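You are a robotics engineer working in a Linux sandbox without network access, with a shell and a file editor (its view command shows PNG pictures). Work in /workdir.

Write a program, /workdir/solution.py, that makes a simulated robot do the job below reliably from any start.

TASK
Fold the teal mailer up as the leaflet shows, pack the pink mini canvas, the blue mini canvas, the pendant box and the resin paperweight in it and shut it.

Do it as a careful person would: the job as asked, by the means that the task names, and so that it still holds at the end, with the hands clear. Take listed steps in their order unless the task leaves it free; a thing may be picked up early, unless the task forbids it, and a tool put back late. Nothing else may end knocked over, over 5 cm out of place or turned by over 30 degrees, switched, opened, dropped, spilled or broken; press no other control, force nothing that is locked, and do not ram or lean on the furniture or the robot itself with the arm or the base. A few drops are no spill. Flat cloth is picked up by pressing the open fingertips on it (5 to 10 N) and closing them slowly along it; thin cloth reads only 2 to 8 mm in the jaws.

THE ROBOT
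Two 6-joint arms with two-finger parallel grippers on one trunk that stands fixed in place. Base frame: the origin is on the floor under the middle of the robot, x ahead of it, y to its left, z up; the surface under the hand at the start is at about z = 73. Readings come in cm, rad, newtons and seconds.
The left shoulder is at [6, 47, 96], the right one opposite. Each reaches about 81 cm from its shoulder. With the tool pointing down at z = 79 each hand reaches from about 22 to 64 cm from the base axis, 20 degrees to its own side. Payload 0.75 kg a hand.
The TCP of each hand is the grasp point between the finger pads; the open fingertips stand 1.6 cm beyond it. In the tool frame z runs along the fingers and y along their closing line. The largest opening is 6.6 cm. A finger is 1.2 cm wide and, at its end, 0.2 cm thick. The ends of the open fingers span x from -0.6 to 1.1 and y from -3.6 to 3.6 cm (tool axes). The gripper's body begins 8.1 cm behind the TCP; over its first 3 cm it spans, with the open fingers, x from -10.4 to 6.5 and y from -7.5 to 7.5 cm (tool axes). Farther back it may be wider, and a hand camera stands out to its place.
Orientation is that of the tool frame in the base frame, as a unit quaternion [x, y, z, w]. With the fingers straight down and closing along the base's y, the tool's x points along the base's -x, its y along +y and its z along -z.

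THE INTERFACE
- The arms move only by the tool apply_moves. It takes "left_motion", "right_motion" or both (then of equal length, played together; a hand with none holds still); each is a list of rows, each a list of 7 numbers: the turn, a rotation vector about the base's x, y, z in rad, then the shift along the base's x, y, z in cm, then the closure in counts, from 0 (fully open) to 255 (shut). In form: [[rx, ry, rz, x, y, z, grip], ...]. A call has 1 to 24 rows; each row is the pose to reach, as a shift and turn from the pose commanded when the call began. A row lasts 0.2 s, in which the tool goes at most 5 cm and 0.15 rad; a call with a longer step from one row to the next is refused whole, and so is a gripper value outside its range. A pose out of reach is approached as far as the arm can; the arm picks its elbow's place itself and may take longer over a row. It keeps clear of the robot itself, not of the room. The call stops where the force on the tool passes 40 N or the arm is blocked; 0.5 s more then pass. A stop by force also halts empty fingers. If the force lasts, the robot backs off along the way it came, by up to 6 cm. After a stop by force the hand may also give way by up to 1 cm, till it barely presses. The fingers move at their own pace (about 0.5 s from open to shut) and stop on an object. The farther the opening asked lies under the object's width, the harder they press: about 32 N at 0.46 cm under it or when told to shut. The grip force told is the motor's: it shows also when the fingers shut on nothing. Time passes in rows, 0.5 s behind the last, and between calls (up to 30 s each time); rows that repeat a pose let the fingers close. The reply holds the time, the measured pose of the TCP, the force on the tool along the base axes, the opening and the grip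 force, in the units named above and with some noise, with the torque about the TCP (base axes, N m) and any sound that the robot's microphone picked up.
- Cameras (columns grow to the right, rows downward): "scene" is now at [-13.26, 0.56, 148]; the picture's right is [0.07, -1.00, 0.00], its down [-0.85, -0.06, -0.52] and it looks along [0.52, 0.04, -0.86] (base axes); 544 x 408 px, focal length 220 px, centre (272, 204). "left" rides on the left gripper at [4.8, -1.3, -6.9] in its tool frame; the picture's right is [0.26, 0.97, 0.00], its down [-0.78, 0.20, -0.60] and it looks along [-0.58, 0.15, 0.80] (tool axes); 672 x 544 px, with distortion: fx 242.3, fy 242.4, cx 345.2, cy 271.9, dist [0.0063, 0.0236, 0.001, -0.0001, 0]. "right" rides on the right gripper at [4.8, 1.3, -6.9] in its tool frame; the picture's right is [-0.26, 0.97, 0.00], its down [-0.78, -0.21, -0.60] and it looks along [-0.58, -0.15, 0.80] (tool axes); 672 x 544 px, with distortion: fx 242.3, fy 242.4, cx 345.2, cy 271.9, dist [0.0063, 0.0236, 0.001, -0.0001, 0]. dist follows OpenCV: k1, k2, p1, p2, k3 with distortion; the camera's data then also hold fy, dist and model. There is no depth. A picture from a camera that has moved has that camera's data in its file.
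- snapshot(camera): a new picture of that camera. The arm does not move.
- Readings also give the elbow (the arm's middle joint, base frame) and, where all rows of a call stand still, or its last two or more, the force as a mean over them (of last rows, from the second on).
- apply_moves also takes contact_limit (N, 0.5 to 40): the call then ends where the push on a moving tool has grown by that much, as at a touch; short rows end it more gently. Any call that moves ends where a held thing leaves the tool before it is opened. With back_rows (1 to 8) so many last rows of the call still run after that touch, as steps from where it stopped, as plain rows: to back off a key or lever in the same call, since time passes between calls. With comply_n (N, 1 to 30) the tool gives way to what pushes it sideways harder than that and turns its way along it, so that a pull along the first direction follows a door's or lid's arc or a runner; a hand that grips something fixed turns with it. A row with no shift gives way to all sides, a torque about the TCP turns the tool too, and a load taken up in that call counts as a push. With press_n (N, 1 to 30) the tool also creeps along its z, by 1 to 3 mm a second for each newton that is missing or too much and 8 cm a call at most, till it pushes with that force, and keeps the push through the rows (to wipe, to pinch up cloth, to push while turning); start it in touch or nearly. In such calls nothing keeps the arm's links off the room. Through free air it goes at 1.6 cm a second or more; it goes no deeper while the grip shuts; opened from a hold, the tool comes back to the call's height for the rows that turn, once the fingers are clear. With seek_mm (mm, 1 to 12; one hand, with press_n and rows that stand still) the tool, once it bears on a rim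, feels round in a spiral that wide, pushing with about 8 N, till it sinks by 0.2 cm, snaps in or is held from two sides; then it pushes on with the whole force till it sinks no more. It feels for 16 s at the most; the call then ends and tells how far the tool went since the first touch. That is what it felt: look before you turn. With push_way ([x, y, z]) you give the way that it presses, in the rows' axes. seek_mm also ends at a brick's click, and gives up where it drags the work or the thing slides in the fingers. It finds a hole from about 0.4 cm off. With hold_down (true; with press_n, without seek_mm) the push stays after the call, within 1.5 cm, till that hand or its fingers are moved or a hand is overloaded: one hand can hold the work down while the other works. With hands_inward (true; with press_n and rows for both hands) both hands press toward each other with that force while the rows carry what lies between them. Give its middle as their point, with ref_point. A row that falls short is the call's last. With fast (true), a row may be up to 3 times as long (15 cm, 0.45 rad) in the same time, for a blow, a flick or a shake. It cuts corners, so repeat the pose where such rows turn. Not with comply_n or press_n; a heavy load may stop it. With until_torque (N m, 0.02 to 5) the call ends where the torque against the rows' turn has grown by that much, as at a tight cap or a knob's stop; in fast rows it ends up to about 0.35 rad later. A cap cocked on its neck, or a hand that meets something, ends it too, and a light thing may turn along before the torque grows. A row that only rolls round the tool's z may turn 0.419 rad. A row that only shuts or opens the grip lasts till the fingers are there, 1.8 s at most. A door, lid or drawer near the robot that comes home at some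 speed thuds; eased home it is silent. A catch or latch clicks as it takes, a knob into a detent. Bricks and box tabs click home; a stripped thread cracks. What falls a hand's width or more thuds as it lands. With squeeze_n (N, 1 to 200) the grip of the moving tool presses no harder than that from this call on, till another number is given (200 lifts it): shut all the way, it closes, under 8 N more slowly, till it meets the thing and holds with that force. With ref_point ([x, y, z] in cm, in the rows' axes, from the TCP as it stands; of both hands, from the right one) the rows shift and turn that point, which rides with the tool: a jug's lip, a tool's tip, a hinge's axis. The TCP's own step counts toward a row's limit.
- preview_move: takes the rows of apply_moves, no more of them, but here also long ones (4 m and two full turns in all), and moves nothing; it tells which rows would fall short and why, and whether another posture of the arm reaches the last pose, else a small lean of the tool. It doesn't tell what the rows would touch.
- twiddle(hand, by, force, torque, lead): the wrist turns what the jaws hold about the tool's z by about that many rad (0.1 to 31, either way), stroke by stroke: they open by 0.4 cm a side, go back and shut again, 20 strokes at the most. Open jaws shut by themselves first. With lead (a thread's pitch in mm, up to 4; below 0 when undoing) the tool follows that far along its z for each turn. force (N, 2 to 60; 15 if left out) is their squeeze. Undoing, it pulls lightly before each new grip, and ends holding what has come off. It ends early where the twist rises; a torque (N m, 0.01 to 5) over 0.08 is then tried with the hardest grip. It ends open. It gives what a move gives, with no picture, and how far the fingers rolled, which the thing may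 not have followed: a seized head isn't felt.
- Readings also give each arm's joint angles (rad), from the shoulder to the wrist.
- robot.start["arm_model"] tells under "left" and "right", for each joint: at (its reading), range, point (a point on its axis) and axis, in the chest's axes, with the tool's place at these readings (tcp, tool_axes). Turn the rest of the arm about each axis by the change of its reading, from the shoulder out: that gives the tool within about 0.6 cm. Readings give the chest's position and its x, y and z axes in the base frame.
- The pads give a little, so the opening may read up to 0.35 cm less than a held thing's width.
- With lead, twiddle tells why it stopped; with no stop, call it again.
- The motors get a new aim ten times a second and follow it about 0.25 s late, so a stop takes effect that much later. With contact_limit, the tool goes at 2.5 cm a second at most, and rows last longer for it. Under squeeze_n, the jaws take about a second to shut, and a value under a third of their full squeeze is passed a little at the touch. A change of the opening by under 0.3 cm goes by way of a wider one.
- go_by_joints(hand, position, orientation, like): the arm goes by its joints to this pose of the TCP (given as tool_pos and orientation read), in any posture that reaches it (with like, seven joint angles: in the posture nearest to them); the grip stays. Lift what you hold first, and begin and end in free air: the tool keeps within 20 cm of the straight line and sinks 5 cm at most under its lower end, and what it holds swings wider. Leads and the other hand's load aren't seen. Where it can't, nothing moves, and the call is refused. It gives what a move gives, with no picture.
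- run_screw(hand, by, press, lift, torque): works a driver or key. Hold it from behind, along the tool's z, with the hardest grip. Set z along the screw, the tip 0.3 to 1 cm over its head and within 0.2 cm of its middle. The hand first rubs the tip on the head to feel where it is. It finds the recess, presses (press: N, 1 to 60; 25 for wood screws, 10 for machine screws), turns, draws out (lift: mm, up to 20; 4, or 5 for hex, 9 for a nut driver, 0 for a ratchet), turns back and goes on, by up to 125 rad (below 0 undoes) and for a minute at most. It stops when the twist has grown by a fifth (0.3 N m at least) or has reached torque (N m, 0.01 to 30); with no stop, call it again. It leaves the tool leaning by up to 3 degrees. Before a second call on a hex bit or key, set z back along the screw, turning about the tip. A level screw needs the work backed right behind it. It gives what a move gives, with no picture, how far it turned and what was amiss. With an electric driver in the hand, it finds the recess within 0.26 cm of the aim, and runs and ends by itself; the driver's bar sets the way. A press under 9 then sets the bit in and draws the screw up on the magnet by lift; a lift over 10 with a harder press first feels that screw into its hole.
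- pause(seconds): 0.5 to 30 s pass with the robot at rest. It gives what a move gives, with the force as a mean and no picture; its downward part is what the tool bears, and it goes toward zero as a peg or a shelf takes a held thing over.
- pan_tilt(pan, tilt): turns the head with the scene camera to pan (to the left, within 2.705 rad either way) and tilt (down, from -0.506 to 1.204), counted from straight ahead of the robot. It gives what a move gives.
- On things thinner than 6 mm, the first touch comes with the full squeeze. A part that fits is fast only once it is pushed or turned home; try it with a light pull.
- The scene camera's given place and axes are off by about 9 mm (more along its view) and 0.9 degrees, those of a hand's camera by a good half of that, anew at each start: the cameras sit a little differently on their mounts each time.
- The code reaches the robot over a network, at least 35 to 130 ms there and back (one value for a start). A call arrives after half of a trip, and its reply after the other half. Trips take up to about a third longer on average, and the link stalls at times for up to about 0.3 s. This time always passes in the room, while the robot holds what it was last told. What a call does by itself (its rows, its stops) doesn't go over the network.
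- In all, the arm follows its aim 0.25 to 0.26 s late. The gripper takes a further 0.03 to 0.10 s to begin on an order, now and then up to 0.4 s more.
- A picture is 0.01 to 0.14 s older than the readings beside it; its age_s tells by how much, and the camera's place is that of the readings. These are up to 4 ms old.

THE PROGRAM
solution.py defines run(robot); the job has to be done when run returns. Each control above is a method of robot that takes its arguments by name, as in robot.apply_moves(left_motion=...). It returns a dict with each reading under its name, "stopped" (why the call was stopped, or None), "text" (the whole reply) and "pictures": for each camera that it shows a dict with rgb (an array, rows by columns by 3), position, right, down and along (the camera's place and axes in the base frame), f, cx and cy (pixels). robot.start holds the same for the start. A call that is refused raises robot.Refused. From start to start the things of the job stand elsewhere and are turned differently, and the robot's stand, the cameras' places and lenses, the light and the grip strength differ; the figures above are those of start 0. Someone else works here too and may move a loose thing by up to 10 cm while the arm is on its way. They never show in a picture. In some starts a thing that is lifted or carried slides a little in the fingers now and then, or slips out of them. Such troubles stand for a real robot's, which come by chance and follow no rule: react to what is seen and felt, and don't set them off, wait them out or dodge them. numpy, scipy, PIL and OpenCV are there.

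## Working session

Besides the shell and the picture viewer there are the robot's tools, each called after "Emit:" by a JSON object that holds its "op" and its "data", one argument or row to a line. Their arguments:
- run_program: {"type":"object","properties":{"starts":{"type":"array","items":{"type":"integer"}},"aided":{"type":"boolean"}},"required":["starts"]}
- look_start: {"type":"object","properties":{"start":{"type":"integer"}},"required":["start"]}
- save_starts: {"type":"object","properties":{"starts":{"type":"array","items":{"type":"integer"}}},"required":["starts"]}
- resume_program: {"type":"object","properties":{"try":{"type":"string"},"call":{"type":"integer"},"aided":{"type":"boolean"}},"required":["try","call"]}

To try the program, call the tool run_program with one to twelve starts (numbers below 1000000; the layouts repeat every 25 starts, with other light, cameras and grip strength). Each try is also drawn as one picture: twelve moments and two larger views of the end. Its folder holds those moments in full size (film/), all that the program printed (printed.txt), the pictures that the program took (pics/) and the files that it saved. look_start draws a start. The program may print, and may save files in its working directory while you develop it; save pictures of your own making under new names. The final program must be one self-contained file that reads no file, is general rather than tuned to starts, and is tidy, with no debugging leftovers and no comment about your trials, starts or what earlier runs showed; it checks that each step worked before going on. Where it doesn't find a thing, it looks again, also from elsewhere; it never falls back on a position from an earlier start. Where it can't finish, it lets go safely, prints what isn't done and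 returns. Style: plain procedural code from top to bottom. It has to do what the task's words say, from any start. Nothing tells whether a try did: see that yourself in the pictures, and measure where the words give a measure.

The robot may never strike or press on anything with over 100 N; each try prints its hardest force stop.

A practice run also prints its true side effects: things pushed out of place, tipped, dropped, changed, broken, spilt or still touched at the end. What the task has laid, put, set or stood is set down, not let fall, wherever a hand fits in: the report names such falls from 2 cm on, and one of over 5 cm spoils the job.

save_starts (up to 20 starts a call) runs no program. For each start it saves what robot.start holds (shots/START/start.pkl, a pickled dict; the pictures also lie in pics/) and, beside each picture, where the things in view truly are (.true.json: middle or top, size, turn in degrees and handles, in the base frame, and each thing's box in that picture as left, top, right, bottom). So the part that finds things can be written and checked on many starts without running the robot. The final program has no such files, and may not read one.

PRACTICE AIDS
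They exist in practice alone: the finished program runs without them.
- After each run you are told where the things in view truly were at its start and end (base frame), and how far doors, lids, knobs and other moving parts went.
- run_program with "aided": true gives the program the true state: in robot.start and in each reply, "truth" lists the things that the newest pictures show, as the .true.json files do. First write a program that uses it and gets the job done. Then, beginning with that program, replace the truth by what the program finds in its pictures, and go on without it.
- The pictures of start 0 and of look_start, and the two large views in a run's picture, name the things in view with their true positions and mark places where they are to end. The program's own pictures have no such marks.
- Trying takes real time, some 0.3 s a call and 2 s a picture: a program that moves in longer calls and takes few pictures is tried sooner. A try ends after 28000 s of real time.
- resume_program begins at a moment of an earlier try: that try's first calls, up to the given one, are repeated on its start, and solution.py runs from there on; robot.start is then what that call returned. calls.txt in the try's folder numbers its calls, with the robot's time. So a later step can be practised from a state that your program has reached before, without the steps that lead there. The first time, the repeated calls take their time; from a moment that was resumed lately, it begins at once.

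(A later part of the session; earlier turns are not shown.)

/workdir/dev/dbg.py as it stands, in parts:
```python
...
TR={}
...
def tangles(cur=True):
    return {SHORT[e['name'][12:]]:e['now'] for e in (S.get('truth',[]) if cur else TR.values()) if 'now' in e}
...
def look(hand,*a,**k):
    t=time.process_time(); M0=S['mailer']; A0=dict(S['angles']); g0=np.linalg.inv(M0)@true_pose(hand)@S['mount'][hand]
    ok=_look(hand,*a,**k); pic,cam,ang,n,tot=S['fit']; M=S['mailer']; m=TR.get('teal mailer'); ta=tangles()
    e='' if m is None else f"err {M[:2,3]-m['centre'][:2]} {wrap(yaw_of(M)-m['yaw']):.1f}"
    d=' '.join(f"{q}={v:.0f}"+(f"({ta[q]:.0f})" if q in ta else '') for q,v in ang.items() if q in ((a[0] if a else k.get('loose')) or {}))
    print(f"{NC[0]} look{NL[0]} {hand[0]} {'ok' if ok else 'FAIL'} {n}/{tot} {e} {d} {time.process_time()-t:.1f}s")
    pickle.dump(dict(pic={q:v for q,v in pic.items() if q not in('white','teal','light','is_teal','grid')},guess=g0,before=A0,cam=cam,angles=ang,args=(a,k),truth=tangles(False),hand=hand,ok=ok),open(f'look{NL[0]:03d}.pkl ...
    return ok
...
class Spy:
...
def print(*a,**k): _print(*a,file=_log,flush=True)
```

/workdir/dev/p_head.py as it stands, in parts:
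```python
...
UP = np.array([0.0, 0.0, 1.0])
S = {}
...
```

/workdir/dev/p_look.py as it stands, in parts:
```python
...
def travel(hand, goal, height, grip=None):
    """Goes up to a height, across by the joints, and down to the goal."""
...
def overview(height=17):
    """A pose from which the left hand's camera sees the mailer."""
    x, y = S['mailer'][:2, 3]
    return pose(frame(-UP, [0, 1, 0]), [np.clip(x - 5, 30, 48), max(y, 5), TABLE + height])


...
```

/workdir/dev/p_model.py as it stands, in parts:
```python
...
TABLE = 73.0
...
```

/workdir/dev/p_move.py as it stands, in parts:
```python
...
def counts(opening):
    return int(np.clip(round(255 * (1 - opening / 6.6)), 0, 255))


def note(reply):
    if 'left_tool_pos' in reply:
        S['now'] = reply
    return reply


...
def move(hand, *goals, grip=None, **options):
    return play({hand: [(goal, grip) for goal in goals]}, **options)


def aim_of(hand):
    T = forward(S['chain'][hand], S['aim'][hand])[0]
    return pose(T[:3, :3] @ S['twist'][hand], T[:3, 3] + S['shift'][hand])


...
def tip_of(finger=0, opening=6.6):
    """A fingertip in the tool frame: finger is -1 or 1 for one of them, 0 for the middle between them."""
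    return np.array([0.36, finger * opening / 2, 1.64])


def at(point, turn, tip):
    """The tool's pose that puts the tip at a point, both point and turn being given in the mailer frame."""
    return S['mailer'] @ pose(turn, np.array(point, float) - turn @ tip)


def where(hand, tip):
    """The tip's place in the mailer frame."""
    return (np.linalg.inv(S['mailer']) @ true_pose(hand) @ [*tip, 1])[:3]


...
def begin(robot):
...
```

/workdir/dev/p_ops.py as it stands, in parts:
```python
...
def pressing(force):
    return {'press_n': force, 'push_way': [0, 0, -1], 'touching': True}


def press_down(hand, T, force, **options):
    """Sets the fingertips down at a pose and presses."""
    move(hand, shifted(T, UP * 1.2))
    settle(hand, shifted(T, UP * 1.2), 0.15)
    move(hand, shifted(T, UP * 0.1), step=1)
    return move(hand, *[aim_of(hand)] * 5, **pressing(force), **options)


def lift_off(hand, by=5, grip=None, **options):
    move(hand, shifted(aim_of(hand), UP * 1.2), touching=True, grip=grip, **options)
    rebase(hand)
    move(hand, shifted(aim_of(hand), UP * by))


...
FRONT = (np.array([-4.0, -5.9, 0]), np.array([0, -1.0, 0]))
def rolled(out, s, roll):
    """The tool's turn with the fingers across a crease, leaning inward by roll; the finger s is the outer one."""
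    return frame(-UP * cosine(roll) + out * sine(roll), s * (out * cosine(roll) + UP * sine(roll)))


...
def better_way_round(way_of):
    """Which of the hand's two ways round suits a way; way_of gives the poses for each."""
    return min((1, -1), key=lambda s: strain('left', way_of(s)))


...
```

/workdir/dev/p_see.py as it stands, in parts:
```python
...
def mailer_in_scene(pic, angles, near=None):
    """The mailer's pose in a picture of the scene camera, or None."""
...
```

```bash
cd /workdir; cat dev/p_ops.py dev/dbg.py dev/f5.py dev/f3.py dev/mk.sh dev/last.sh
```

```text
# ---------------------------------------------------------------- sliding and holding the mailer
HUB = (38.5, 39.0)


def pressing(force):
    return {'press_n': force, 'push_way': [0, 0, -1], 'touching': True}


def press_down(hand, T, force, **options):
    """Sets the fingertips down at a pose and presses."""
    move(hand, shifted(T, UP * 1.2))
    settle(hand, shifted(T, UP * 1.2), 0.15)
    move(hand, shifted(T, UP * 0.1), step=1)
    return move(hand, *[aim_of(hand)] * 5, **pressing(force), **options)


def lift_off(hand, by=5, grip=None, **options):
    move(hand, shifted(aim_of(hand), UP * 1.2), touching=True, grip=grip, **options)
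    rebase(hand)
    move(hand, shifted(aim_of(hand), UP * by))


def clear_height():
    """How high the tool must be to pass over the mailer."""
    return TABLE + (28 if S['angles'].get('back', 0) > 15 else 11)


def middle_of(M):
    """The point about which the flat blank turns in the least room, and its yaw."""
    return np.array([*(M @ [0, 5, 0, 1])[:2], yaw_of(M)])


def ride(stops):
    """Mailer poses, a small step apart, through stops of its middle and yaw."""
    way = []
    for a, b in zip(stops, stops[1:]):
        a, b = np.array(a), np.array(b)
        count = int(max(np.linalg.norm(b[:2] - a[:2]) / 2.5, abs(b[2] - a[2]) / 6)) + 1
        way += [flat_pose(*(a + (b - a) * i / count)) @ pose(np.eye(3), [0, -5, 0]) for i in range(1, count + 1)]
    return way


def see_mailer(loose=None, wide=1):
    return look('left', loose, wide) or look('left', loose, 3) or find_mailer(loose)


def drag(spots, shift, turn):
    """Presses the open fingertips on one of these spots of the flat blank and drags it. The fingers slip, so they go farther than it should."""
    def stroke(spot, s):
        start = middle_of(S['mailer'])
        way = [S['mailer']] + ride([start, start + [*(1.15 * shift), turn]])
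        turns = [turn_about(UP, turn * f) @ frame(-UP, [0, s, 0]) for f in np.linspace(-0.3, 0.7, len(way))]
        return [M @ pose(R, [*spot, CARD] - R @ tip_of()) for M, R in zip(way, turns)]

    def cost(choice):
        way = stroke(*choice)
        return strain('left', way[::3] + way[-1:]) + max(0, 33 - min(T[0, 3] for T in way)) + 0.02 * np.linalg.norm(choice[0])

    choice = min([(spot, s) for spot in spots for s in (1, -1)], key=cost)
    before = S['mailer']
    travel('left', shifted(stroke(*choice)[0], UP * 7), TABLE + 9, grip=0)
    if not see_mailer(wide=2) or np.linalg.norm(gap(before, S['mailer']) * [20, 20, 20, 1, 1, 1]) > 3 or true_pose('left')[2, 3] > TABLE + 12:
        return
    way = stroke(*choice)
    press_down('left', way[0], 7)
    sunk = aim_of('left')[2, 3] - way[0][2, 3]
    move('left', *[shifted(T, UP * sunk) for T in way[1:]], step=2.6, turn=0.14, led=False, **pressing(7))
    show('dragged')
    lift_off('left')
    find_mailer()


def bring_blank():
    """Drags the flat blank to where it can be turned, and turns it till its front wall points roughly along the arm."""
    for _ in range(9):
        x, y, yaw = middle_of(S['mailer'])
        shift = np.array(HUB) - (x, y)
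        turn = min((wrap(goal - yaw) for goal in (-22, 183)), key=abs)
        if np.linalg.norm(shift) > (4 if abs(turn) > 22 else 6):
            drag([(0, 0), (0, 8), (0, 16), (7, 0), (-7, 0), (14, 0), (-14, 0), (0, -7)], shift, 0)
        elif abs(turn) > 22:
            drag([(12.2 * a, 5.9 * b) for a in (1, -1) for b in (1, -1)], shift, np.clip(turn, -60, 60))
        else:
            return True
    return False


def anchor(point, force=14):
    """Holds the mailer down at a point of it with the right hand's open fingertips."""
    def stand(pitch, s):
        turn = frame([0.12 * cosine(pitch), cosine(pitch), -sine(pitch)], [s, -0.12 * s, 0])
        return pose(turn, (S['mailer'] @ [*point, 1])[:3] - turn @ tip_of())

    def cost(choice):
        T = stand(*choice)
        return strain('right', [shifted(T, [0.5, 1.5, 0]), shifted(T, UP * 4)]) + (70 - choice[0]) / 100

    choice = min([(pitch, 1) for pitch in (70, 65, 60, 57, 54, 51, 48, 45)], key=cost)
    travel('right', shifted(stand(*choice), [-1, -3, 7]), TABLE + 14, grip=0)
    look('right', wide=3, mailer_moves=False)
    move('right', shifted(stand(*choice), UP * 3))
    look('right', mailer_moves=False)
    press_down('right', stand(*choice), force, hold_down=True)
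    show('anchor %s' % (choice,), 'right')


def let_anchor_go():
    lift_off('right', 3)
    move('right', shifted(aim_of('right'), [-3, -14, 5]))


# ---------------------------------------------------------------- bending flaps
# A hinge is a point on a crease and the way the flat flap points from it, in the mailer frame.
FRONT = (np.array([-4.0, -5.9, 0]), np.array([0, -1.0, 0]))


def rolled(out, s, roll):
    """The tool's turn with the fingers across a crease, leaning inward by roll; the finger s is the outer one."""
    return frame(-UP * cosine(roll) + out * sine(roll), s * (out * cosine(roll) + UP * sine(roll)))


def arc(out, angle):
    return out * cosine(angle) + UP * sine(angle)


def on_flap(hinge, s, angle, radius=3.2):
    """The tool's pose with the fingers along a flap that stands at this angle, and their tips this far from the crease."""
    return at(hinge[0] + UP * CARD / 2 + radius * arc(hinge[1], angle), rolled(hinge[1], s, angle - 90), tip_of())


def better_way_round(way_of):
    """Which of the hand's two ways round suits a way; way_of gives the poses for each."""
    return min((1, -1), key=lambda s: strain('left', way_of(s)))


def lift_edge(hinge, depth, gap_to_edge=0.3):
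    """Raises a flat flap: one fingertip presses by its crease, the other catches its edge, and the hand rolls over."""
    crease, out = hinge
    spot = crease - out * (6.6 - depth - gap_to_edge)
    s = better_way_round(lambda s: [at(spot + UP * 4, rolled(out, s, r), tip_of(-s)) for r in (0, 45, -45)])
    travel('left', at(spot + UP * 5, rolled(out, s, -2.5), tip_of(-s)), clear_height(), grip=0)
    if not look('left', wide=2):
        return False
    move('left', at(spot + UP * 2.5, rolled(out, s, -2.5), tip_of(-s)))
    look('left')
    press_down('left', at(spot + UP * 0.2, rolled(out, s, -2.5), tip_of(-s)), 19)
    show('pressed', tip=tip_of(-s))
    move('left', aim_of('left'), aim_of('left'), grip=counts(5.0), squeeze_n=12, **pressing(19))
    tip = tip_of(-s, S['now']['left_grip_width'])
    pivot = (np.linalg.inv(S['mailer']) @ aim_of('left') @ [*tip, 1])[:3]
    for roll in (10, 25, 44):
        move('left', at(pivot, rolled(out, s, roll), tip), turn=0.12, **pressing(19))
    show('rolled', tip=tip)
    lift_off('left', 6, grip=0, squeeze_n=200)
    move('left', at(spot + UP * 7, rolled(out, s, 0), tip_of(-s)))
    return True


def take_flap(hinge, name, s):
    """Pinches a raised flap, and gives the angle at which the hand then holds it (None if it does not)."""
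    crease, out = hinge
    angle = S['angles'][name]
    if angle < 42:
        outer = tip_of(s)
        travel('left', at(crease + out * 8 + UP * 3, rolled(out, s, -58), outer), clear_height(), grip=0)
        if not look('left', {name: 8}, 2):
            return None
        move('left', at(crease + out * 6.5 + UP * 0.5, rolled(out, s, -58), outer))
        settle('left', at(crease + out * 6.5 + UP * 0.5, rolled(out, s, -58), outer))
        move('left', at(crease + out * 2.6 + UP * 0.5, rolled(out, s, -58), outer), step=1.5)
        play({'left': [(at(crease + out * (2.6 - 0.3 * f) + UP * (0.5 + 2 * f), rolled(out, s, -58 + 13 * f), tip_of(s, 6.6 * (1 - f))), int(255 * f))
                       for f in np.linspace(0.1, 1, 8)]}, touching=True, squeeze_n=200)
        angle = 45
    else:
        angle = max(angle, 52)
        travel('left', on_flap(hinge, s, angle, 8.5), clear_height(), grip=counts(4.0))
        if not look('left', {name: 8}, 2):
            return None
        angle = max(S['angles'][name], 52)
        move('left', on_flap(hinge, s, angle, 7), on_flap(hinge, s, angle))
        settle('left', on_flap(hinge, s, angle))
    move('left', *[on_flap(hinge, s, angle)] * 3, grip=255, squeeze_n=200, touching=True)
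    S['angles'][name] = angle
    show('taken')
    return angle


def bend(hinge, name, s, to):
    angle = S['angles'][name]
    S['angles'][name] = to
    return move('left', *[on_flap(hinge, s, a) for a in np.linspace(angle, to, int(abs(to - angle) / 8) + 2)[1:]], touching=True, turn=0.09)


def leave_flap(hinge, name, s, rest):
    """Eases the held flap back to where it will rest, and lets go."""
    bend(hinge, name, s, max(rest, 55))
    move('left', aim_of('left'), aim_of('left'), grip=counts(4.0), touching=True)
    rebase('left')
    move('left', on_flap(hinge, s, max(rest, 55), 9))
    S['angles'][name] = rest


def carry_way(goal, by):
    start, end = middle_of(S['mailer']), middle_of(goal)
    end[2] = start[2] + by
    return ride([start, *([(*HUB, start[2]), (*HUB, end[2])] if abs(by) > 12 else []), end])


def carry(goal, hinge=FRONT, name='front'):
    """Pinches a standing wall and slides the mailer by it to the goal."""
    turn = wrap(yaw_of(goal) - yaw_of(S['mailer']))

    def hand_way(s, by):
        grasp = np.linalg.inv(S['mailer']) @ on_flap(hinge, s, 85)
        return [M @ grasp for M in carry_way(goal, by)]

    def cost(choice):
        way = hand_way(*choice)
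        return (strain('left', [on_flap(hinge, choice[0], max(S['angles'][name], 45))] + way[::3] + way[-1:])
                + max(0, 31 - min(T[0, 3] for T in way)) + abs(choice[1]) / 2000)

    s, by = min([(s, by) for s in (1, -1) for by in {turn, turn - 360 * np.sign(turn) * (abs(turn) > 100)}], key=cost)
    rest = max(S['angles'][name], 55)
    if take_flap(hinge, name, s) is None:
        return False
    bend(hinge, name, s, 110 if rest == 55 else 85)
    bend(hinge, name, s, 85)
    if not look('left', {name: 8}, 2):
        leave_flap(hinge, name, s, rest)
        return False
    held = np.linalg.inv(S['mailer']) @ true_pose('left')
    held[2, 3] = on_flap(hinge, s, 85)[2, 3] - TABLE + 0.2
    by += wrap(yaw_of(goal) - yaw_of(S['mailer']) - by)
    move('left', *[M @ held for M in carry_way(goal, by)])
    settle('left', goal @ held)
    S['mailer'] = level(true_pose('left') @ np.linalg.inv(held))
    show('carried')
    leave_flap(hinge, name, s, rest)
    return look('left', {name: 20}, 2)


def swing_back_wall(top=150):
    """Creases the back wall: the right hand holds the tuck flap down, and the left swings the floor up over it by the front wall."""
    hinge, out = (np.array([-3.0, -5.9, 0]), FRONT[1]), FRONT[1]

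    def swung(s, a):
        crease = np.array([-3.0, 5.9, 0]) + (11.8 + 0.5 * min(a / 30, 1)) * arc(out, a)
        return on_flap((crease, out), s, 55 + a * 85 / 150)

    s = better_way_round(lambda s: [swung(s, a) for a in range(0, top + 1, 30)])
    anchor([0, 25.6, CARD])
    if take_flap(hinge, 'front', s) is None:
        return False
    bend(hinge, 'front', s, 55)
    for a in range(0, 110, 28):
        move('left', *[swung(s, b) for b in np.linspace(a, a + 28, 5)[1:]], touching=True, step=1.5)
        snapshot('scene'); show('swing %d' % (a + 28))
    let_anchor_go()
    move('left', *[swung(s, b) for b in np.linspace(112, top, 6)[1:]], touching=True, step=1.5)
    snapshot('scene'); show('top')
    move('left', *[swung(s, b) for b in np.linspace(top, 0, 20)[1:]], touching=True, step=2.2)
    snapshot('scene'); show('down')
    S['angles'].update(back=0.56 * top - 9, front=55)
    look('left', {'front': 8, 'back': 20, 'lid': 20}, 3)
    bend(hinge, 'front', s, 143)
    snapshot('scene'); show('front')
    leave_flap(hinge, 'front', s, 74)
    return look('left', {'front': 14, 'back': 14, 'lid': 14}, 3)
import pickle,time,os
np.set_printoptions(precision=2,suppress=True,linewidth=200)
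TR={}
_note=note
def note(r):
    for e in r.get('truth',[]): TR[e['name']]=e
    if 'truth' in r: S['truth']=r['truth']
    if r.get('stopped'): print('  STOP',str(r['stopped'])[:110])
    return _note(r)
SHORT={'front wall':'front','back wall':'back','lid':'lid','tuck flap':'tuck'}
for _s,_S in (('left','L'),('right','R')):
    for _a,_b in (('front ear','fear'),('back ear','bear'),('outer wall','outer'),('wall top','top'),('inner wall','inner'),('lid wing','wing')): SHORT[_s+' '+_a]=_b+_S
def tangles(cur=True):
    return {SHORT[e['name'][12:]]:e['now'] for e in (S.get('truth',[]) if cur else TR.values()) if 'now' in e}
def fmt(d,lim=1.5): return ' '.join(f"{n}={a:.0f}" for n,a in sorted(d.items()) if abs(a)>=lim)
def angs():
    m=TR.get('teal mailer'); s='' if m is None else f"{m['centre']} y{m['yaw']:.0f} t{m['tilt']:.0f} "
    return s+fmt(tangles())
def extra(r):
    return [l[:90] for l in r['text'].split('\n') if not any(l.startswith(k) for k in ('t:','left_','right_','chest','head','left joints','right joints','stops so'))]
def show(tag,h='left',tip=None):
    r=S['now']; tip=tip_of() if tip is None else tip
    print(f"{NC[0]} {tag} {h[0]} {where(h,tip).round(1)} F{np.array(r[h+'_ft_force']).round(0)} w{r[h+'_grip_width']:.1f} | {angs()}",*extra(r))
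def true_mailer():
    m=TR['teal mailer']; S['mailer']=flat_pose(*m['centre'][:2],m['yaw'])
_look=look; NL=[0]
def look(hand,*a,**k):
    t=time.process_time(); M0=S['mailer']; A0=dict(S['angles']); g0=np.linalg.inv(M0)@true_pose(hand)@S['mount'][hand]
    ok=_look(hand,*a,**k); pic,cam,ang,n,tot=S['fit']; M=S['mailer']; m=TR.get('teal mailer'); ta=tangles()
    e='' if m is None else f"err {M[:2,3]-m['centre'][:2]} {wrap(yaw_of(M)-m['yaw']):.1f}"
    d=' '.join(f"{q}={v:.0f}"+(f"({ta[q]:.0f})" if q in ta else '') for q,v in ang.items() if q in ((a[0] if a else k.get('loose')) or {}))
    print(f"{NC[0]} look{NL[0]} {hand[0]} {'ok' if ok else 'FAIL'} {n}/{tot} {e} {d} {time.process_time()-t:.1f}s")
    pickle.dump(dict(pic={q:v for q,v in pic.items() if q not in('white','teal','light','is_teal','grid')},guess=g0,before=A0,cam=cam,angles=ang,args=(a,k),truth=tangles(False),hand=hand,ok=ok),open(f'look{NL[0]:03d}.pkl','wb')); NL[0]+=1
    return ok
NC=[0]
class Spy:
    def __init__(s,r): s.r=r; s.start=r.start; s.Refused=r.Refused
    def __getattr__(s,n):
        def f(**k):
            NC[0]+=1; return getattr(s.r,n)(**k)
        return f
def checkpoint(name):
    print('CHECKPOINT',name,NC[0],'t',S['now']['t'])
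    pickle.dump(({k:v for k,v in S.items() if k not in('robot','now','fit')},NC[0],TR),open(f'cp_{name}.pkl','wb'))
def restore(robot,path):
    st,NC[0],tr=pickle.load(open(path,'rb')); S.update(st); TR.update(tr); S['robot']=Spy(robot); note(robot.start)
_print=print; _log=open('log.txt','a')
def print(*a,**k): _print(*a,file=_log,flush=True)
def keep(tag):
    p=snapshot('left'); uv=project(p,S['mount']['left'],np.array([tip_of(0)]))[0].astype(int)
    from PIL import Image
    Image.fromarray(p['rgb']).save(f'k{S["n"]}_{tag}.png')
def trial(x,depth,press,sq,bias,gap_,turn,pics=False,top=11,limit=5.0):
    h='left'; crease,out=np.array([x,-5.9,0.]),FRONT[1]; spot=crease-out*(6.6-depth-gap_)
    s=better_way_round(lambda s:[at(spot+UP*4,rolled(out,s,r),tip_of(-s)) for r in (0,45,-45)])
    travel(h,at(spot+UP*2.0,rolled(out,s,bias),tip_of(-s)),TABLE+4,grip=0)
    look(h,wide=2); S['n']=S.get('n',0)+1
    M0=TR['teal mailer']['centre']
    press_down(h,at(spot+UP*0.2,rolled(out,s,bias),tip_of(-s)),press)
    a0=where(h,tip_of(-s)); b0=where(h,tip_of(s))
    if pics: keep('a')
    ok=move(h,aim_of(h),aim_of(h),grip=counts(limit),squeeze_n=sq,led=False,**pressing(press))
    if pics: keep('b')
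    w1=S['now']['left_grip_width']; tip=tip_of(-s,w1); pivot=(np.linalg.inv(S['mailer'])@aim_of(h)@[*tip,1])[:3]; mid=''
    if pics:
        for r in (1,4):
            move(h,at(pivot,rolled(out,s,r),tip),turn=turn,led=False,**pressing(press)); keep('c%d'%r); w=S['now']['left_grip_width']
            mid+=f"[w{w:.2f} a{tangles().get('front',-99):.1f} B{where(h,tip_of(s,w))[2]:.2f}]"
    ok&=move(h,at(pivot,rolled(out,s,top),tip),turn=turn,**pressing(press))
    w2=S['now']['left_grip_width']; a=tangles().get('front',-99); a2=where(h,tip_of(-s,w2)); b2=where(h,tip_of(s,w2))
    lift_off(h,1.0,grip=0,squeeze_n=200)
    M1=TR['teal mailer']['centre']; S['mailer'][:2,3]+=np.array(M1[:2])-M0[:2]
    print(f"## x{x} p{press} q{sq} b{bias} g{gap_} t{turn}: {'OK ' if a>5 else '-- '} a={a:.0f} w {w1:.1f} {w2:.1f} {'' if ok else 'STOP'} A{a0[1:].round(1)} B{b0[1:].round(1)} {mid}> A{a2[1:].round(1)} B{b2[1:].round(1)} d{(np.array(M1[:2])-M0[:2]).round(1)}")
def run(robot):
    begin(Spy(robot)); note(robot.start); S['mailer']=mailer_in_scene(robot.start['pictures']['scene'],{})
    travel('left',overview(),95); look('left',wide=3)
    trial(5,5.72,15,10,-3,.3,.04,True)
    trial(5,5.72,15,10,-3,.3,.14)
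    trial(0,4.72,15,10,-3,.5,.14,True,limit=4)
    trial(0,4.72,15,10,-3,.5,.14,limit=4)
    trial(5,5.72,19,14,-3,.3,.14)
def run(robot):
    begin(Spy(robot)); note(robot.start)
    print(find_mailer()); print(bring_blank()); checkpoint('brought')
    for _ in range(3):
        lift_edge(FRONT,5.72); S['angles']['front']=22; see_mailer({'front':24},2)
        if S['angles']['front']>18: break
    else: return
    checkpoint('lifted')
    for _ in range(2):
        carry(flat_pose(40.2,42.5,180)); g=gap(flat_pose(40.2,42.5,180),S['mailer'])
        if np.linalg.norm(g[3:])<1 and abs(g[2])<0.07: break
    checkpoint('carried')
    swing_back_wall(); checkpoint('swung'); park('left'); snapshot('scene'); show('end')
#!/bin/bash
cd /workdir/dev; cat p_head.py p_model.py p_see.py p_finger.py p_arm.py p_move.py p_look.py p_ops.py dbg.py "$@" > ../solution.py; python3 -m py_compile ../solution.py; date
#!/bin/bash
# last.sh [grep -v pattern] : logs of the newest run
cd /workdir; date; n=$(ls -d runs/* | tail -1 | sed 's/_.*//'); for d in ${n}_*; do echo "== $d"; grep -v -E "${1:-^$}" $d/log.txt | cut -c1-${2:-230}; done
```

View /workdir/start0/pics/000_scene.png

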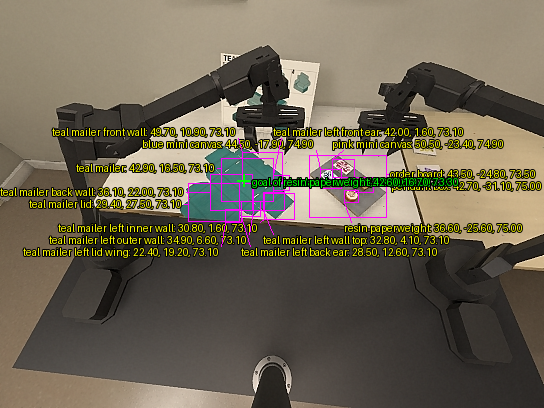

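```bash
cd /workdir; cat dev/p_finger.py dev/p_arm.py dev/p_see.py dev/e9.py dev/u.py dev/v.py dev/mont.py; ls runs; ls runs/020_start3 runs/020_start3/film; cat runs/020_start*/log.txt | grep '##'
```

```text
# ---------------------------------------------------------------- where the hand camera sits on the hand
# Two straight edges of a shut finger in the tool frame (a point at the tip, and the slopes dx/dz and dy/dz) and the tip's own edge.
FINGER = [0.844, 0.195, 1.64, -0.208, -0.416, -0.127, -0.007, 0.35, -0.095]


def finger_edges(opening, shape=FINGER):
    """Short pieces (start, end) along the fingers' outlines, each with a point inside the finger."""
    x1, y1, z1, dx1, dy1, x0, y0, dx0, dy0 = shape
    pieces = []
    for s in (-1, 1):
        def at(x, y, z):
            return [x, s * (opening / 2 + y), z]
        for d in np.linspace(0.35, 4.0, 16):
            inside = at(0.25, 0.1 * d, z1 - d)
            pieces.append([at(x1 - dx1 * e, y1 - dy1 * e, z1 - e) for e in (d, d + 0.1)] + [inside])
            pieces.append([at(x0 - dx0 * e, y0 - dy0 * e, z1 - e) for e in (d, d + 0.1)] + [inside])
        for f in np.linspace(0.25, 0.7, 8):
            pieces.append([at(x0 + (x1 - x0) * e, 0.0, z1) for e in (f, f + 0.05)] + [at(0.25, 0.2, z1 - 1)])
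    return np.array(pieces)


def finger_steps(pic, mount, pieces, reach):
    """Where the dark fingers end along the normals of the pieces: pixels, normals, and whether it is clear there."""
    a, b, inside = project(pic, mount, pieces).transpose(1, 0, 2)
    normal = (b - a)[:, ::-1] * (1, -1) / np.linalg.norm(b - a, axis=1)[:, None]
    normal *= np.sign(np.sum(normal * (a - inside), 1))[:, None]
    offs = np.arange(-reach - 3, reach + 4.0)
    top = sample(channels(pic)['white'].max(2), a[:, None] + offs[None, :, None] * normal[:, None])
    mid = np.arange(3, len(offs) - 3)
    rise = np.zeros_like(top)
    rise[:, 1:-1] = top[:, 2:] - top[:, :-2]
    good = ((rise[:, mid] >= rise[:, mid - 1]) & (rise[:, mid] > rise[:, mid + 1]) & (top[:, mid - 3] < 0.33)
            & (top[:, mid + 3] > 1.7 * top[:, mid - 3]) & (top[:, mid + 3] > 0.33) & (rise[:, mid] > 0.06))
    best = mid[np.argmin(np.where(good, np.abs(offs[mid]), 1e3), 1)]
    p, q, r = (rise[np.arange(len(a)), best + i] for i in (-1, 0, 1))
    off = offs[best] + np.clip(0.5 * (p - r) / np.minimum(p - 2 * q + r, -1e-6), -0.5, 0.5)
    return a + off[:, None] * normal, normal, good.any(1)


def fit_mount(pic, mount, opening):
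    """The camera's true pose in the tool frame, from the open fingers' outlines; and the share of them that matched."""
    pieces = finger_edges(opening)
    doubt = np.array([0.01, 0.01, 0.01, 0.4, 0.4, 0.4])
    v = np.zeros(6)
    for reach in (45, 30, 20, 12, 6, 4, 3):
        goal, normal, found = finger_steps(pic, mount @ nudge(v * doubt), pieces, reach)

        def miss(u):
            return np.sum((project(pic, mount @ nudge(u * doubt), pieces[:, 0]) - goal) * normal, 1)[found]

        for _ in range(4):
            e = miss(v)
            J = np.array([(miss(v + 1e-3 * d) - e) / 1e-3 for d in np.eye(6)]).T
            width = max(0.6, reach / 4)
            w = 0.5 / width ** 2 / (1 + (e / width) ** 2)
            v = v - np.linalg.solve(J.T @ (J * w[:, None]) + np.eye(6), J.T @ (w * e) + v)
    return mount @ nudge(v * doubt), np.sum(np.abs(miss(v)) < 1.2) / len(pieces)


def nominal_mount(hand):
    s = 1 if hand == 'left' else -1
    along, right = np.array([-0.577, 0.153 * s, 0.802]), np.array([0.256 * s, 0.967, 0.0])
    return camera_of({'right': right, 'down': np.cross(along, right), 'along': along, 'position': [4.8, -1.28 * s, -6.93]})
# ---------------------------------------------------------------- the arm's geometry
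JOINTS = [0, 1, 3, 4, 5, 6]


def arm_chain(model, chest):
    """Joint readings, points, axes and limits, and the tool's pose at these readings, in the base frame."""
    u, _, vt = np.linalg.svd(np.array(model['tool_axes'], float).T)
    axes = np.array(model['axis'], float)[JOINTS]
    return {'at': np.array(model['at'])[JOINTS], 'points': np.array(model['point'])[JOINTS] + chest,
            'axes': axes / np.linalg.norm(axes, axis=1)[:, None], 'range': np.array(model['range'])[JOINTS],
            'tool': pose(u @ vt, np.array(model['tcp']) + chest)}


def forward(chain, q):
    """The tool's pose at the joint angles q, and the joints' axes and points."""
    T, axes, points = np.eye(4), [], []
    for axis, point, angle in zip(chain['axes'], chain['points'], q - chain['at']):
        axes.append(T[:3, :3] @ axis)
        points.append(T[:3, :3] @ point + T[:3, 3])
        turn = cv2.Rodrigues(axis * angle)[0]
        T = T @ pose(turn, point - turn @ point)
    return T @ chain['tool'], np.array(axes), np.array(points)


def jacobian(T, axes, points):
    return np.r_[axes.T, np.cross(axes, T[:3, 3] - points).T]


def gap(goal, T):
    """The turn and the shift that take T to the goal."""
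    return np.r_[Rot.from_matrix(goal[:3, :3] @ T[:3, :3].T).as_rotvec(), goal[:3, 3] - T[:3, 3]]


def inverse(chain, goal, q):
    """Joint angles near q for a pose, and by how many cm they miss it."""
    weight = np.array([20, 20, 20, 1, 1, 1.0])
    for _ in range(40):
        T, axes, points = forward(chain, q)
        e, J = gap(goal, T) * weight, jacobian(T, axes, points) * weight[:, None]
        if np.linalg.norm(e) < 2e-3:
            break
        dq = np.linalg.solve(J.T @ J + 0.3 * np.eye(6), J.T @ e)
        q = np.clip(q + dq / max(1, np.abs(dq).max() / 0.3), chain['range'][:, 0], chain['range'][:, 1])
    return q, np.linalg.norm(e)


# ---------------------------------------------------------------- finding the mailer
def silhouette_miss(pic, cam, angles):
    """How many of a grid of pixels gainsay this shape of the mailer."""
    if 'grid' not in channels(pic):
        h, w = pic['teal'].shape
        step = 2 if w < 600 else 6
        v, u = np.mgrid[2:h:step, 2:w:step].reshape(2, -1)
        pale = (pic['light'] > 0.4) & ~pic['is_teal']
        pic['grid'] = rays_of(pic, np.eye(4), np.c_[u, v].astype(float)), pic['is_teal'][v, u], pale[v, u]
    rays, teal, pale = pic['grid']
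    hit = cast(fold(angles), cam[:3, 3], rays @ cam[:3, :3].T) >= 0
    return int(np.sum(hit & pale) + np.sum(~hit & teal))


def search_mailer(pic, angles, xs, ys, yaws):
    """The poses on a grid at which the mailer covers most teal in a picture of the scene camera, best first."""
    cam, shape = camera_of(channels(pic)), fold(angles)
    score = cv2.GaussianBlur(pic['is_teal'] - 1.0 * ((pic['light'] > 0.4) & ~pic['is_teal']), (0, 0), 1.2).astype(np.float32)
    row, col = np.mgrid[8:900:32, 12:960:32].reshape(2, -1)
    k = CHART[row, col]
    flat = np.c_[col / 20 - 24, row / 20 - 14, 0 * row][k >= 0]
    points = np.einsum('ijk,ik->ij', shape[0][k[k >= 0]], flat) + shape[1][k[k >= 0]]
    places = np.array([(x, y, TABLE) for x in xs for y in ys])
    found = []
    for yaw in yaws:
        total = sample(score, project(pic, cam, places[:, None] + points @ turn_about(UP, yaw).T)).mean(1)
        found.append((total.max(), flat_pose(*places[total.argmax(), :2], yaw)))
    return [T for _, T in sorted(found, key=lambda f: -f[0])]


def level(T):
    return flat_pose(T[0, 3], T[1, 3], yaw_of(T))


def mailer_in_scene(pic, angles, near=None):
    """The mailer's pose in a picture of the scene camera, or None."""
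    if near is None:
        grid = np.arange(20, 64, 1.5), np.arange(-14, 60, 1.5), np.arange(-180, 180, 6)
    else:
        span = np.arange(-15, 15.1, 1.25)
        grid = near[0, 3] + span, near[1, 3] + span, yaw_of(near) + np.arange(-60, 61, 6)
    fits = []
    for T in search_mailer(pic, angles, *grid)[:4]:
        cam, _, matched, total = fit_view(pic, np.linalg.inv(T) @ camera_of(pic), angles, {}, [0.004, 0.004, 0.1, 2, 2, 0.6], (6, 4, 3, 3))
        fits.append((matched, total, level(camera_of(pic) @ np.linalg.inv(cam))))
    matched, total, T = max(fits, key=lambda f: f[0])
    return T if matched > 0.3 * total and matched > 40 else None


def fit_hand_view(pic, cam, angles, loose, wide):
    """Fits the mailer to a hand camera's picture, and tries other angles for the loose creases."""
    slack = [0.02 * wide, 0.02 * wide, 0.05 * wide, 1.2 * wide, 1.2 * wide, 0.5 * wide]
    reaches = (40, 28, 18, 12, 8, 5, 3, 3) if wide > 1 else (20, 12, 8, 5, 3, 3)
    best = fit_view(pic, cam, angles, {n: min(d, 8) for n, d in loose.items()}, slack, reaches)
    tried = dict(best[1])
    for name, doubt in loose.items():
        if doubt > 8:
            options = [a for a in angles.get(name, 0.0) + np.arange(-doubt, doubt + 1, 6.0) if a > -6] + [tried[name]]
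            tried[name] = min(options, key=lambda a: silhouette_miss(pic, best[0], {**tried, name: a}))
    if tried != best[1]:
        other = fit_view(pic, best[0], tried, {n: min(d, 8) for n, d in loose.items()}, slack, reaches[-5:])
        best = min(best, other, key=lambda f: silhouette_miss(pic, f[0], f[1]))
    return best
DOWN=[0,0,-1]
def pinchfold(crease,u,depth,sq,pr,bias=-1.7,turn=0.1,lead=1,top=42):
    h='left'; u=np.array(u,float); crease=np.array(crease,float); true_mailer(); print('== sq',sq,'pr',pr,'bias',bias,'turn',turn,'lead',lead)
    pa=crease-u*(6.6-depth-0.3)
    s=min((1,-1),key=lambda s:strain(h,[at(pa+UP*5,rolled(u,s,r),tip_of(-s)) for r in (0,45,-45)]))
    A=tip_of(-s)
    move(h,at(pa+UP*4,rolled(u,s,bias),A),grip=0); calib(h)
    g=at(pa+UP*1.2,rolled(u,s,bias),A); move(h,g); settle(h,g,0.12)
    move(h,at(pa+UP*0.3,rolled(u,s,bias),A),step=1)
    P=dict(press_n=pr,push_way=DOWN,touching=True)
    move(h,*[aim_of(h)]*5,**P); show('press',h,A)
    move(h,aim_of(h),aim_of(h),grip=counts(5.0),squeeze_n=sq,**P); show('squeeze',h,A)
    w=S['now'][h+'_grip_width']; A=tip_of(-s,w); p0=(np.linalg.inv(S['mailer'])@aim_of(h)@[*A,1])[:3]
    band=S['band'][h]; l0=S['lead'][h]
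    if not lead: S['band'][h]=band*1e-3; S['lead'][h]=l0*0
    for r in (10,20,30,top):
        move(h,at(p0,rolled(u,s,r),A),turn=turn,**P); show(f'roll{r}',h,A)
    S['band'][h]=band; S['lead'][h]=l0
    move(h,shifted(aim_of(h),UP*1),grip=0,touching=True,squeeze_n=200); rebase(h)
    move(h,shifted(aim_of(h),UP*6)); show('up',h,A)
    return s
def bendto(crease,u,name,tops):
    h='left'; u=np.array(u,float); crease=np.array(crease,float); C=tip_of()
    true_mailer()
    def P(a,r=3.2,dz=0): return at(crease+UP*(0.14+dz)+r*(u*cd(a)+UP*sd(a)),rolled(u,s,a-90),C)
    s=min((1,-1),key=lambda s:strain(h,[at(crease+UP*5,rolled(u,s,r),tip_of(-s)) for r in (-45,45)]))
    for top in tops:
        a=TR['teal mailer '+name]['now']; true_mailer()
        if a<38:
            R=rolled(u,s,-58); B=tip_of(s)
            move(h,at(crease+u*8+UP*3,R,B),grip=0); calib(h); move(h,at(crease+u*6.5+UP*0.5,R,B)); settle(h,at(crease+u*6.5+UP*0.5,R,B))
            move(h,at(crease+u*2.6+UP*0.5,R,B),step=1.5); show('under',h,B)
            play({h:[(at(crease+u*(2.6-0.3*f)+UP*(0.5+2.0*f),rolled(u,s,-58+13*f),tip_of(s,6.6*(1-f))),int(255*f)) for f in np.linspace(0.1,1,8)]},touching=True,squeeze_n=200); a=45
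        else:
            move(h,P(a,9),grip=0); calib(h); move(h,P(a,3.2)); settle(h,P(a,3.2))
        move(h,P(a,3.2),P(a,3.2),grip=255,squeeze_n=200,touching=True); show('grab',h)
        move(h,*[P(x,3.2,0) for x in np.linspace(a,top,8)],touching=True,turn=0.08); show(f'bent{top}',h)
        move(h,*[P(x,3.2,0) for x in np.linspace(top,top-15,3)],touching=True,turn=0.08); show(f'back15',h)
        move(h,aim_of(h),aim_of(h),grip=0,touching=True); show('open',h)
        move(h,P(top-25,3.5),P(top-25,9)); show('away',h); note(S['robot'].pause(seconds=10)); print(angs())
def run(robot):
    robot=Spy(robot); begin(robot); note(robot.start); true_mailer(); h='left'
    move(h,at([-4,-9,10],frame(-UP,[0,1,0]),tip_of())); calib(h); ok=0
    for a in ((12,20,-2.5,0.12,1),(14,20,-2.5,0.12,1),(14,20,-2.5,0.12,1)):
        pinchfold([-4,-5.9,0],[0,-1,0],5.72,*a); dump(robot)
        if TR['teal mailer front wall']['now']>14: break
    else: return
    bendto([-4,-5.9,0],[0,-1,0],'front wall',(90,110,135)); dump(robot)
import json,pickle,numpy as np,cv2,glob
from PIL import Image
from scipy.spatial.transform import Rotation as Rot
np.set_printoptions(precision=2,suppress=True,linewidth=200)
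def load(f):
    f=f.replace('.png','')
    p=json.load(open(f+'.json')); p={k:(np.array(v,float) if isinstance(v,list) else v) for k,v in p.items()}
    p['rgb']=np.array(Image.open(f+'.png').convert('RGB')); return p
def truth(s):
    th={}
    for c in ['scene','left','right']:
        for e in json.load(open(f'/workdir/shots/{s}/pics/000_{c}.true.json'))['things']: th[e['name']]=e
    return th
def proj(p,X):
    R=np.array([p['right'],p['down'],p['along']]); c=(np.asarray(X,float)-p['position'])@R.T
    z=np.maximum(c[...,2],1e-3); x=c[...,0]/z; y=c[...,1]/z
    if 'dist' in p:
        k1,k2,p1,p2,k3=p['dist']; r=np.minimum(x*x+y*y,9); g=1+k1*r+k2*r*r+k3*r**3
        x,y=x*g+2*p1*x*y+p2*(r+2*x*x),y*g+p1*(r+2*y*y)+2*p2*x*y
    return np.stack([p['f']*x+p['cx'],p.get('fy',p['f'])*y+p['cy']],-1)
def rect(p,x0,x1,y0,y1,res,z=73.0):
    xs=np.arange(x1,x0,-1/res); ys=np.arange(y1,y0,-1/res)
    X,Y=np.meshgrid(xs,ys,indexing='ij'); uv=proj(p,np.stack([X,Y,0*X+z],-1)).astype(np.float32)
    return cv2.remap(p['rgb'],uv[...,0],uv[...,1],cv2.INTER_LINEAR)
from u import *
exec(open('/workdir/dev/p_head.py').read())
exec(open('/workdir/dev/p_model.py').read())
exec(open('/workdir/dev/p_see.py').read())
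def draw(pic,cam,ang,sc=1.0,allp=False):
    im=cv2.resize(pic['rgb'],None,fx=sc,fy=sc,interpolation=cv2.INTER_CUBIC)
    rim,uv,n=outline_in(pic,cam,ang); off,f=find_edges(channels(pic),uv,n,3)
    if allp:
        sh=fold(ang); P,al,face=rim_points(sh,cam[:3,3],RIM)
        for u in project(pic,cam,P): 
            if abs(u).max()<2000: cv2.circle(im,tuple(((u+.5)*sc).astype(int)),1,(80,80,255),-1)
    for u,o,ok in zip(uv,off,f): cv2.circle(im,tuple(((u+.5)*sc).astype(int)),1,(255,255,0) if ok and abs(o)<1.3 else (255,0,0),-1)
    return im
def mpose(c,yaw): return pose(Rot.from_euler('z',yaw,degrees=True).as_matrix(),[c[0],c[1],73.0])
def tile(ims,cols,f='/workdir/dev/m.png'):
    w=max(i.shape[1] for i in ims);h=max(i.shape[0] for i in ims); W=np.zeros((h*((len(ims)+cols-1)//cols),w*cols,3),np.uint8)
    for k,i in enumerate(ims): W[k//cols*h:k//cols*h+i.shape[0],k%cols*w:k%cols*w+i.shape[1]]=i
    Image.fromarray(W).save(f)
exec(open('/workdir/dev/p_finger.py').read())
exec(open('/workdir/dev/p_arm.py').read())
def scat(x,y,c=None,title='',size=(320,300),line=False):
    im=np.full((size[1],size[0],3),255,np.uint8); x=np.array(x,float); y=np.array(y,float)
    def rng(a): lo,hi=min(a.min(),0),max(a.max(),0); m=(hi-lo)*.08+1e-6; return lo-m,hi+m
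    (x0,x1),(y0,y1)=rng(x),rng(y); P=lambda a,b:(int((a-x0)/(x1-x0)*size[0]),int((y1-b)/(y1-y0)*size[1]))
    cv2.line(im,P(x0,0),P(x1,0),(160,160,160)); cv2.line(im,P(0,y0),P(0,y1),(160,160,160))
    for i in range(len(x)):
        col={-1:(0,0,255),0:(0,160,0),1:(255,0,0)}[0 if c is None else int(c[i])]; cv2.circle(im,P(x[i],y[i]),2,col,-1)
        if line and i: cv2.line(im,P(x[i-1],y[i-1]),P(x[i],y[i]),(200,200,200))
    cv2.putText(im,f'{title} x[{x.min():.2f},{x.max():.2f}] y[{y.min():.2f},{y.max():.2f}]',(2,12),0,0.42,(0,0,0)); im[:,-1]=0; im[-1]=0
    return im
import sys,glob
from PIL import Image, ImageDraw
# usage: mont.py cols scale files...
cols=int(sys.argv[1]); sc=float(sys.argv[2]); fs=sys.argv[3:]
ims=[]
for f in fs:
    im=Image.open(f).convert('RGB')
    if ('left' in f.split('/')[-1] or 'right' in f.split('/')[-1]): im=im.rotate(180)
    im=im.resize((int(im.width*sc),int(im.height*sc)),Image.LANCZOS); ImageDraw.Draw(im).text((3,3),f.split('/')[-1],fill=(255,255,0)); ims.append(im)
w=max(i.width for i in ims);h=max(i.height for i in ims)
W=Image.new('RGB',(w*cols,h*((len(ims)+cols-1)//cols)))
for i,im in enumerate(ims): W.paste(im,(i%cols*w,i//cols*h))
W.save('/workdir/dev/m.png')
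003_start16
004_start11
005_start11
005_start6
006_start11
007_start11
008_start11
009_start13
009_start14
009_start15
010_start3
011_start3
012_start3
013_start3
014_start3
015_start14
015_start2
015_start20
015_start3
016_start12
016_start3
017_start20
017_start3
018_start11
018_start12
019_start20
020_start12
020_start14
020_start3
runs/020_start3:
calls.txt
film
film.png
k1_a.png
k1_b.png
k1_c1.png
k1_c4.png
k3_a.png
k3_b.png
k3_c1.png
k3_c4.png
log.txt
look000.pkl
look001.pkl
look002.pkl
look003.pkl
look004.pkl
look005.pkl
pics
printed.txt
solution.py

runs/020_start3/film:
00_0s.png
01_6s.png
02_19s.png
03_25s.png
04_31s.png
05_37s.png
06_48s.png
07_54s.png
08_59s.png
09_65s.png
10_80s.png
11_84s.png
## x5 p15 q10 b-3 g0.3 t0.04: --  a=0 w 6.3 5.2  A[-5.4  0.2] B[-12.   -0.1] [w6.27 a4.1 B0.31][w6.27 a7.8 B0.72]> A[-6.   0.3] B[-11.1   1.4] d[ 0.2 -0.1]
## x5 p15 q10 b-3 g0.3 t0.14: --  a=0 w 5.9 5.0  A[-5.3  0.2] B[-11.9  -0.1] > A[-6.4  0.3] B[-11.2   1.4] d[0.  0.1]
## x0 p15 q10 b-3 g0.5 t0.14: --  a=0 w 6.0 4.3  A[-4.7  0.1] B[-11.3  -0.2] [w6.01 a4.5 B0.20][w6.01 a8.5 B0.53]> A[-5.8  0.3] B[-9.9  1.2] d[ 0.2 -0.2]
## x0 p15 q10 b-3 g0.5 t0.14: --  a=2 w 5.9 5.2  A[-4.6  0.1] B[-11.2  -0.2] > A[-5.4  0.3] B[-10.5   1.4] d[0. 0.]
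## x5 p19 q14 b-3 g0.3 t0.14: --  a=3 w 6.3 5.5  A[-5.4  0.1] B[-12.   -0.2] > A[-6.3  0.3] B[-11.6   1.5] d[ 0.4 -0.1]
## x5 p15 q10 b-3 g0.3 t0.04: --  a=0 w 5.4 5.0  A[-5.3  0.2] B[-11.9  -0.1] [w5.38 a3.7 B0.24][w5.38 a6.6 B0.50]> A[-6.3  0.1] B[-11.2   1.1] d[0.7 0.4]
## x5 p15 q10 b-3 g0.3 t0.14: --  a=-0 w 5.4 5.0  A[-5.3  0.3] B[-11.9  -0.1] > A[-6.5  0.2] B[-11.4   1.1] d[0.6 0.3]
## x0 p15 q10 b-3 g0.5 t0.14: --  a=-0 w 5.2 4.0  A[-4.5  0.2] B[-11.1  -0.1] [w5.12 a3.9 B0.17][w5.12 a7.4 B0.46]> A[-6.   0.2] B[-9.9  1. ] d[0.8 0.6]
## x0 p15 q10 b-3 g0.5 t0.14: --  a=0 w 5.7 4.1  A[-4.6  0.1] B[-11.1  -0.2] > A[-5.9  0.1] B[-9.9  0.9] d[0.5 0.4]
## x5 p19 q14 b-3 g0.3 t0.14: --  a=0 w 5.4 5.0  A[-5.4  0.2] B[-12.   -0.1] > A[-6.4  0.1] B[-11.2   1.1] d[0.5 0.4]
## x5 p15 q10 b-3 g0.3 t0.04: OK  a=14 w 6.0 6.0  A[-5.4  0.3] B[-12.  -0.] [w6.05 a3.7 B0.43][w6.03 a6.9 B0.80]> A[-5.5  0.6] B[-11.4   1.7] d[-0.3  0.1]
## x5 p15 q10 b-3 g0.3 t0.14: --  a=0 w 5.2 4.9  A[-5.5  0.3] B[-12.1   0. ] > A[-6.4  0.7] B[-11.2   1.6] d[0.1 0.5]
## x0 p15 q10 b-3 g0.5 t0.14: OK  a=16 w 5.5 5.3  A[-4.7  0.2] B[-11.2  -0.1] [w5.38 a4.1 B0.27][w5.36 a8.1 B0.67]> A[-5.4  0.5] B[-10.6   1.5] d[0.  0.3]
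## x0 p15 q10 b-3 g0.5 t0.14: OK  a=17 w 5.8 5.8  A[-4.6  0.2] B[-11.2  -0.1] > A[-4.8  0.5] B[-10.4   1.6] d[-0.1  0. ]
## x5 p19 q14 b-3 g0.3 t0.14: OK  a=16 w 5.8 5.6  A[-5.5  0.3] B[-12.1  -0. ] > A[-6.1  0.6] B[-11.5   1.7] d[-0.2  0.2]
```

```bash
cd /workdir/dev; cat > f6.py <<'E'
def trial(x,depth,press,sq,bias,gap_,mode,top=11,limit=5.0):
    h='left'; crease,out=np.array([x,-5.9,0.]),FRONT[1]; spot=crease-out*(6.6-depth-gap_)
    s=better_way_round(lambda s:[at(spot+UP*4,rolled(out,s,r),tip_of(-s)) for r in (0,45,-45)])
    travel(h,at(spot+UP*2.0,rolled(out,s,bias),tip_of(-s)),TABLE+4,grip=0)
    look(h,wide=2)
    M0=TR['teal mailer']['centre']
    press_down(h,at(spot+UP*0.2,rolled(out,s,bias),tip_of(-s)),press,led=False)
    a0=where(h,tip_of(-s)); b0=where(h,tip_of(s))
    ok=move(h,aim_of(h),aim_of(h),grip=counts(limit),squeeze_n=sq,led=False,**pressing(press))
    w1=S['now']['left_grip_width']; tip=tip_of(-s,w1); pivot=(np.linalg.inv(S['mailer'])@aim_of(h)@[*tip,1])[:3]; mid=''
    opt=pressing(press) if mode else dict(touching=True)
    for r in [q for q in (11,22,33,44) if q<=top]:
        ok&=move(h,at(pivot,rolled(out,s,r),tip),turn=0.08,led=False,**opt); w=S['now']['left_grip_width']
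        mid+=f"[w{w:.2f} a{tangles().get('front',-99):.0f} F{S['now']['left_ft_force'][2]:.0f} A{where(h,tip_of(-s,w))[1:].round(1)}]"
    a=tangles().get('front',-99)
    lift_off(h,1.0,grip=0,squeeze_n=200)
    M1=TR['teal mailer']['centre']; S['mailer'][:2,3]+=np.array(M1[:2])-M0[:2]
    print(f"## x{x} p{press} q{sq} b{bias} m{mode}: {'OK ' if a>5 else '-- '} w {w1:.1f} {'' if ok else 'STOP'} A{a0[1:].round(1)} B{b0[1:].round(1)} {mid} d{(np.array(M1[:2])-M0[:2]).round(1)}")
def run(robot):
    begin(Spy(robot)); note(robot.start); S['mailer']=mailer_in_scene(robot.start['pictures']['scene'],{})
    travel('left',overview(),95); look('left',wide=3)
    trial(5,5.72,15,10,-2,.3,1)
    trial(5,5.72,15,10,-2,.3,0)
    trial(5,5.72,15,6,-2,.3,0)
    trial(5,5.72,15,10,-1,.3,0)
    trial(0,4.9,15,10,-2,.4,0,limit=4)
    trial(5,5.72,15,8,-2,.3,0,top=44)
E
./mk.sh f6.py
```

```text
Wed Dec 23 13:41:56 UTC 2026
```

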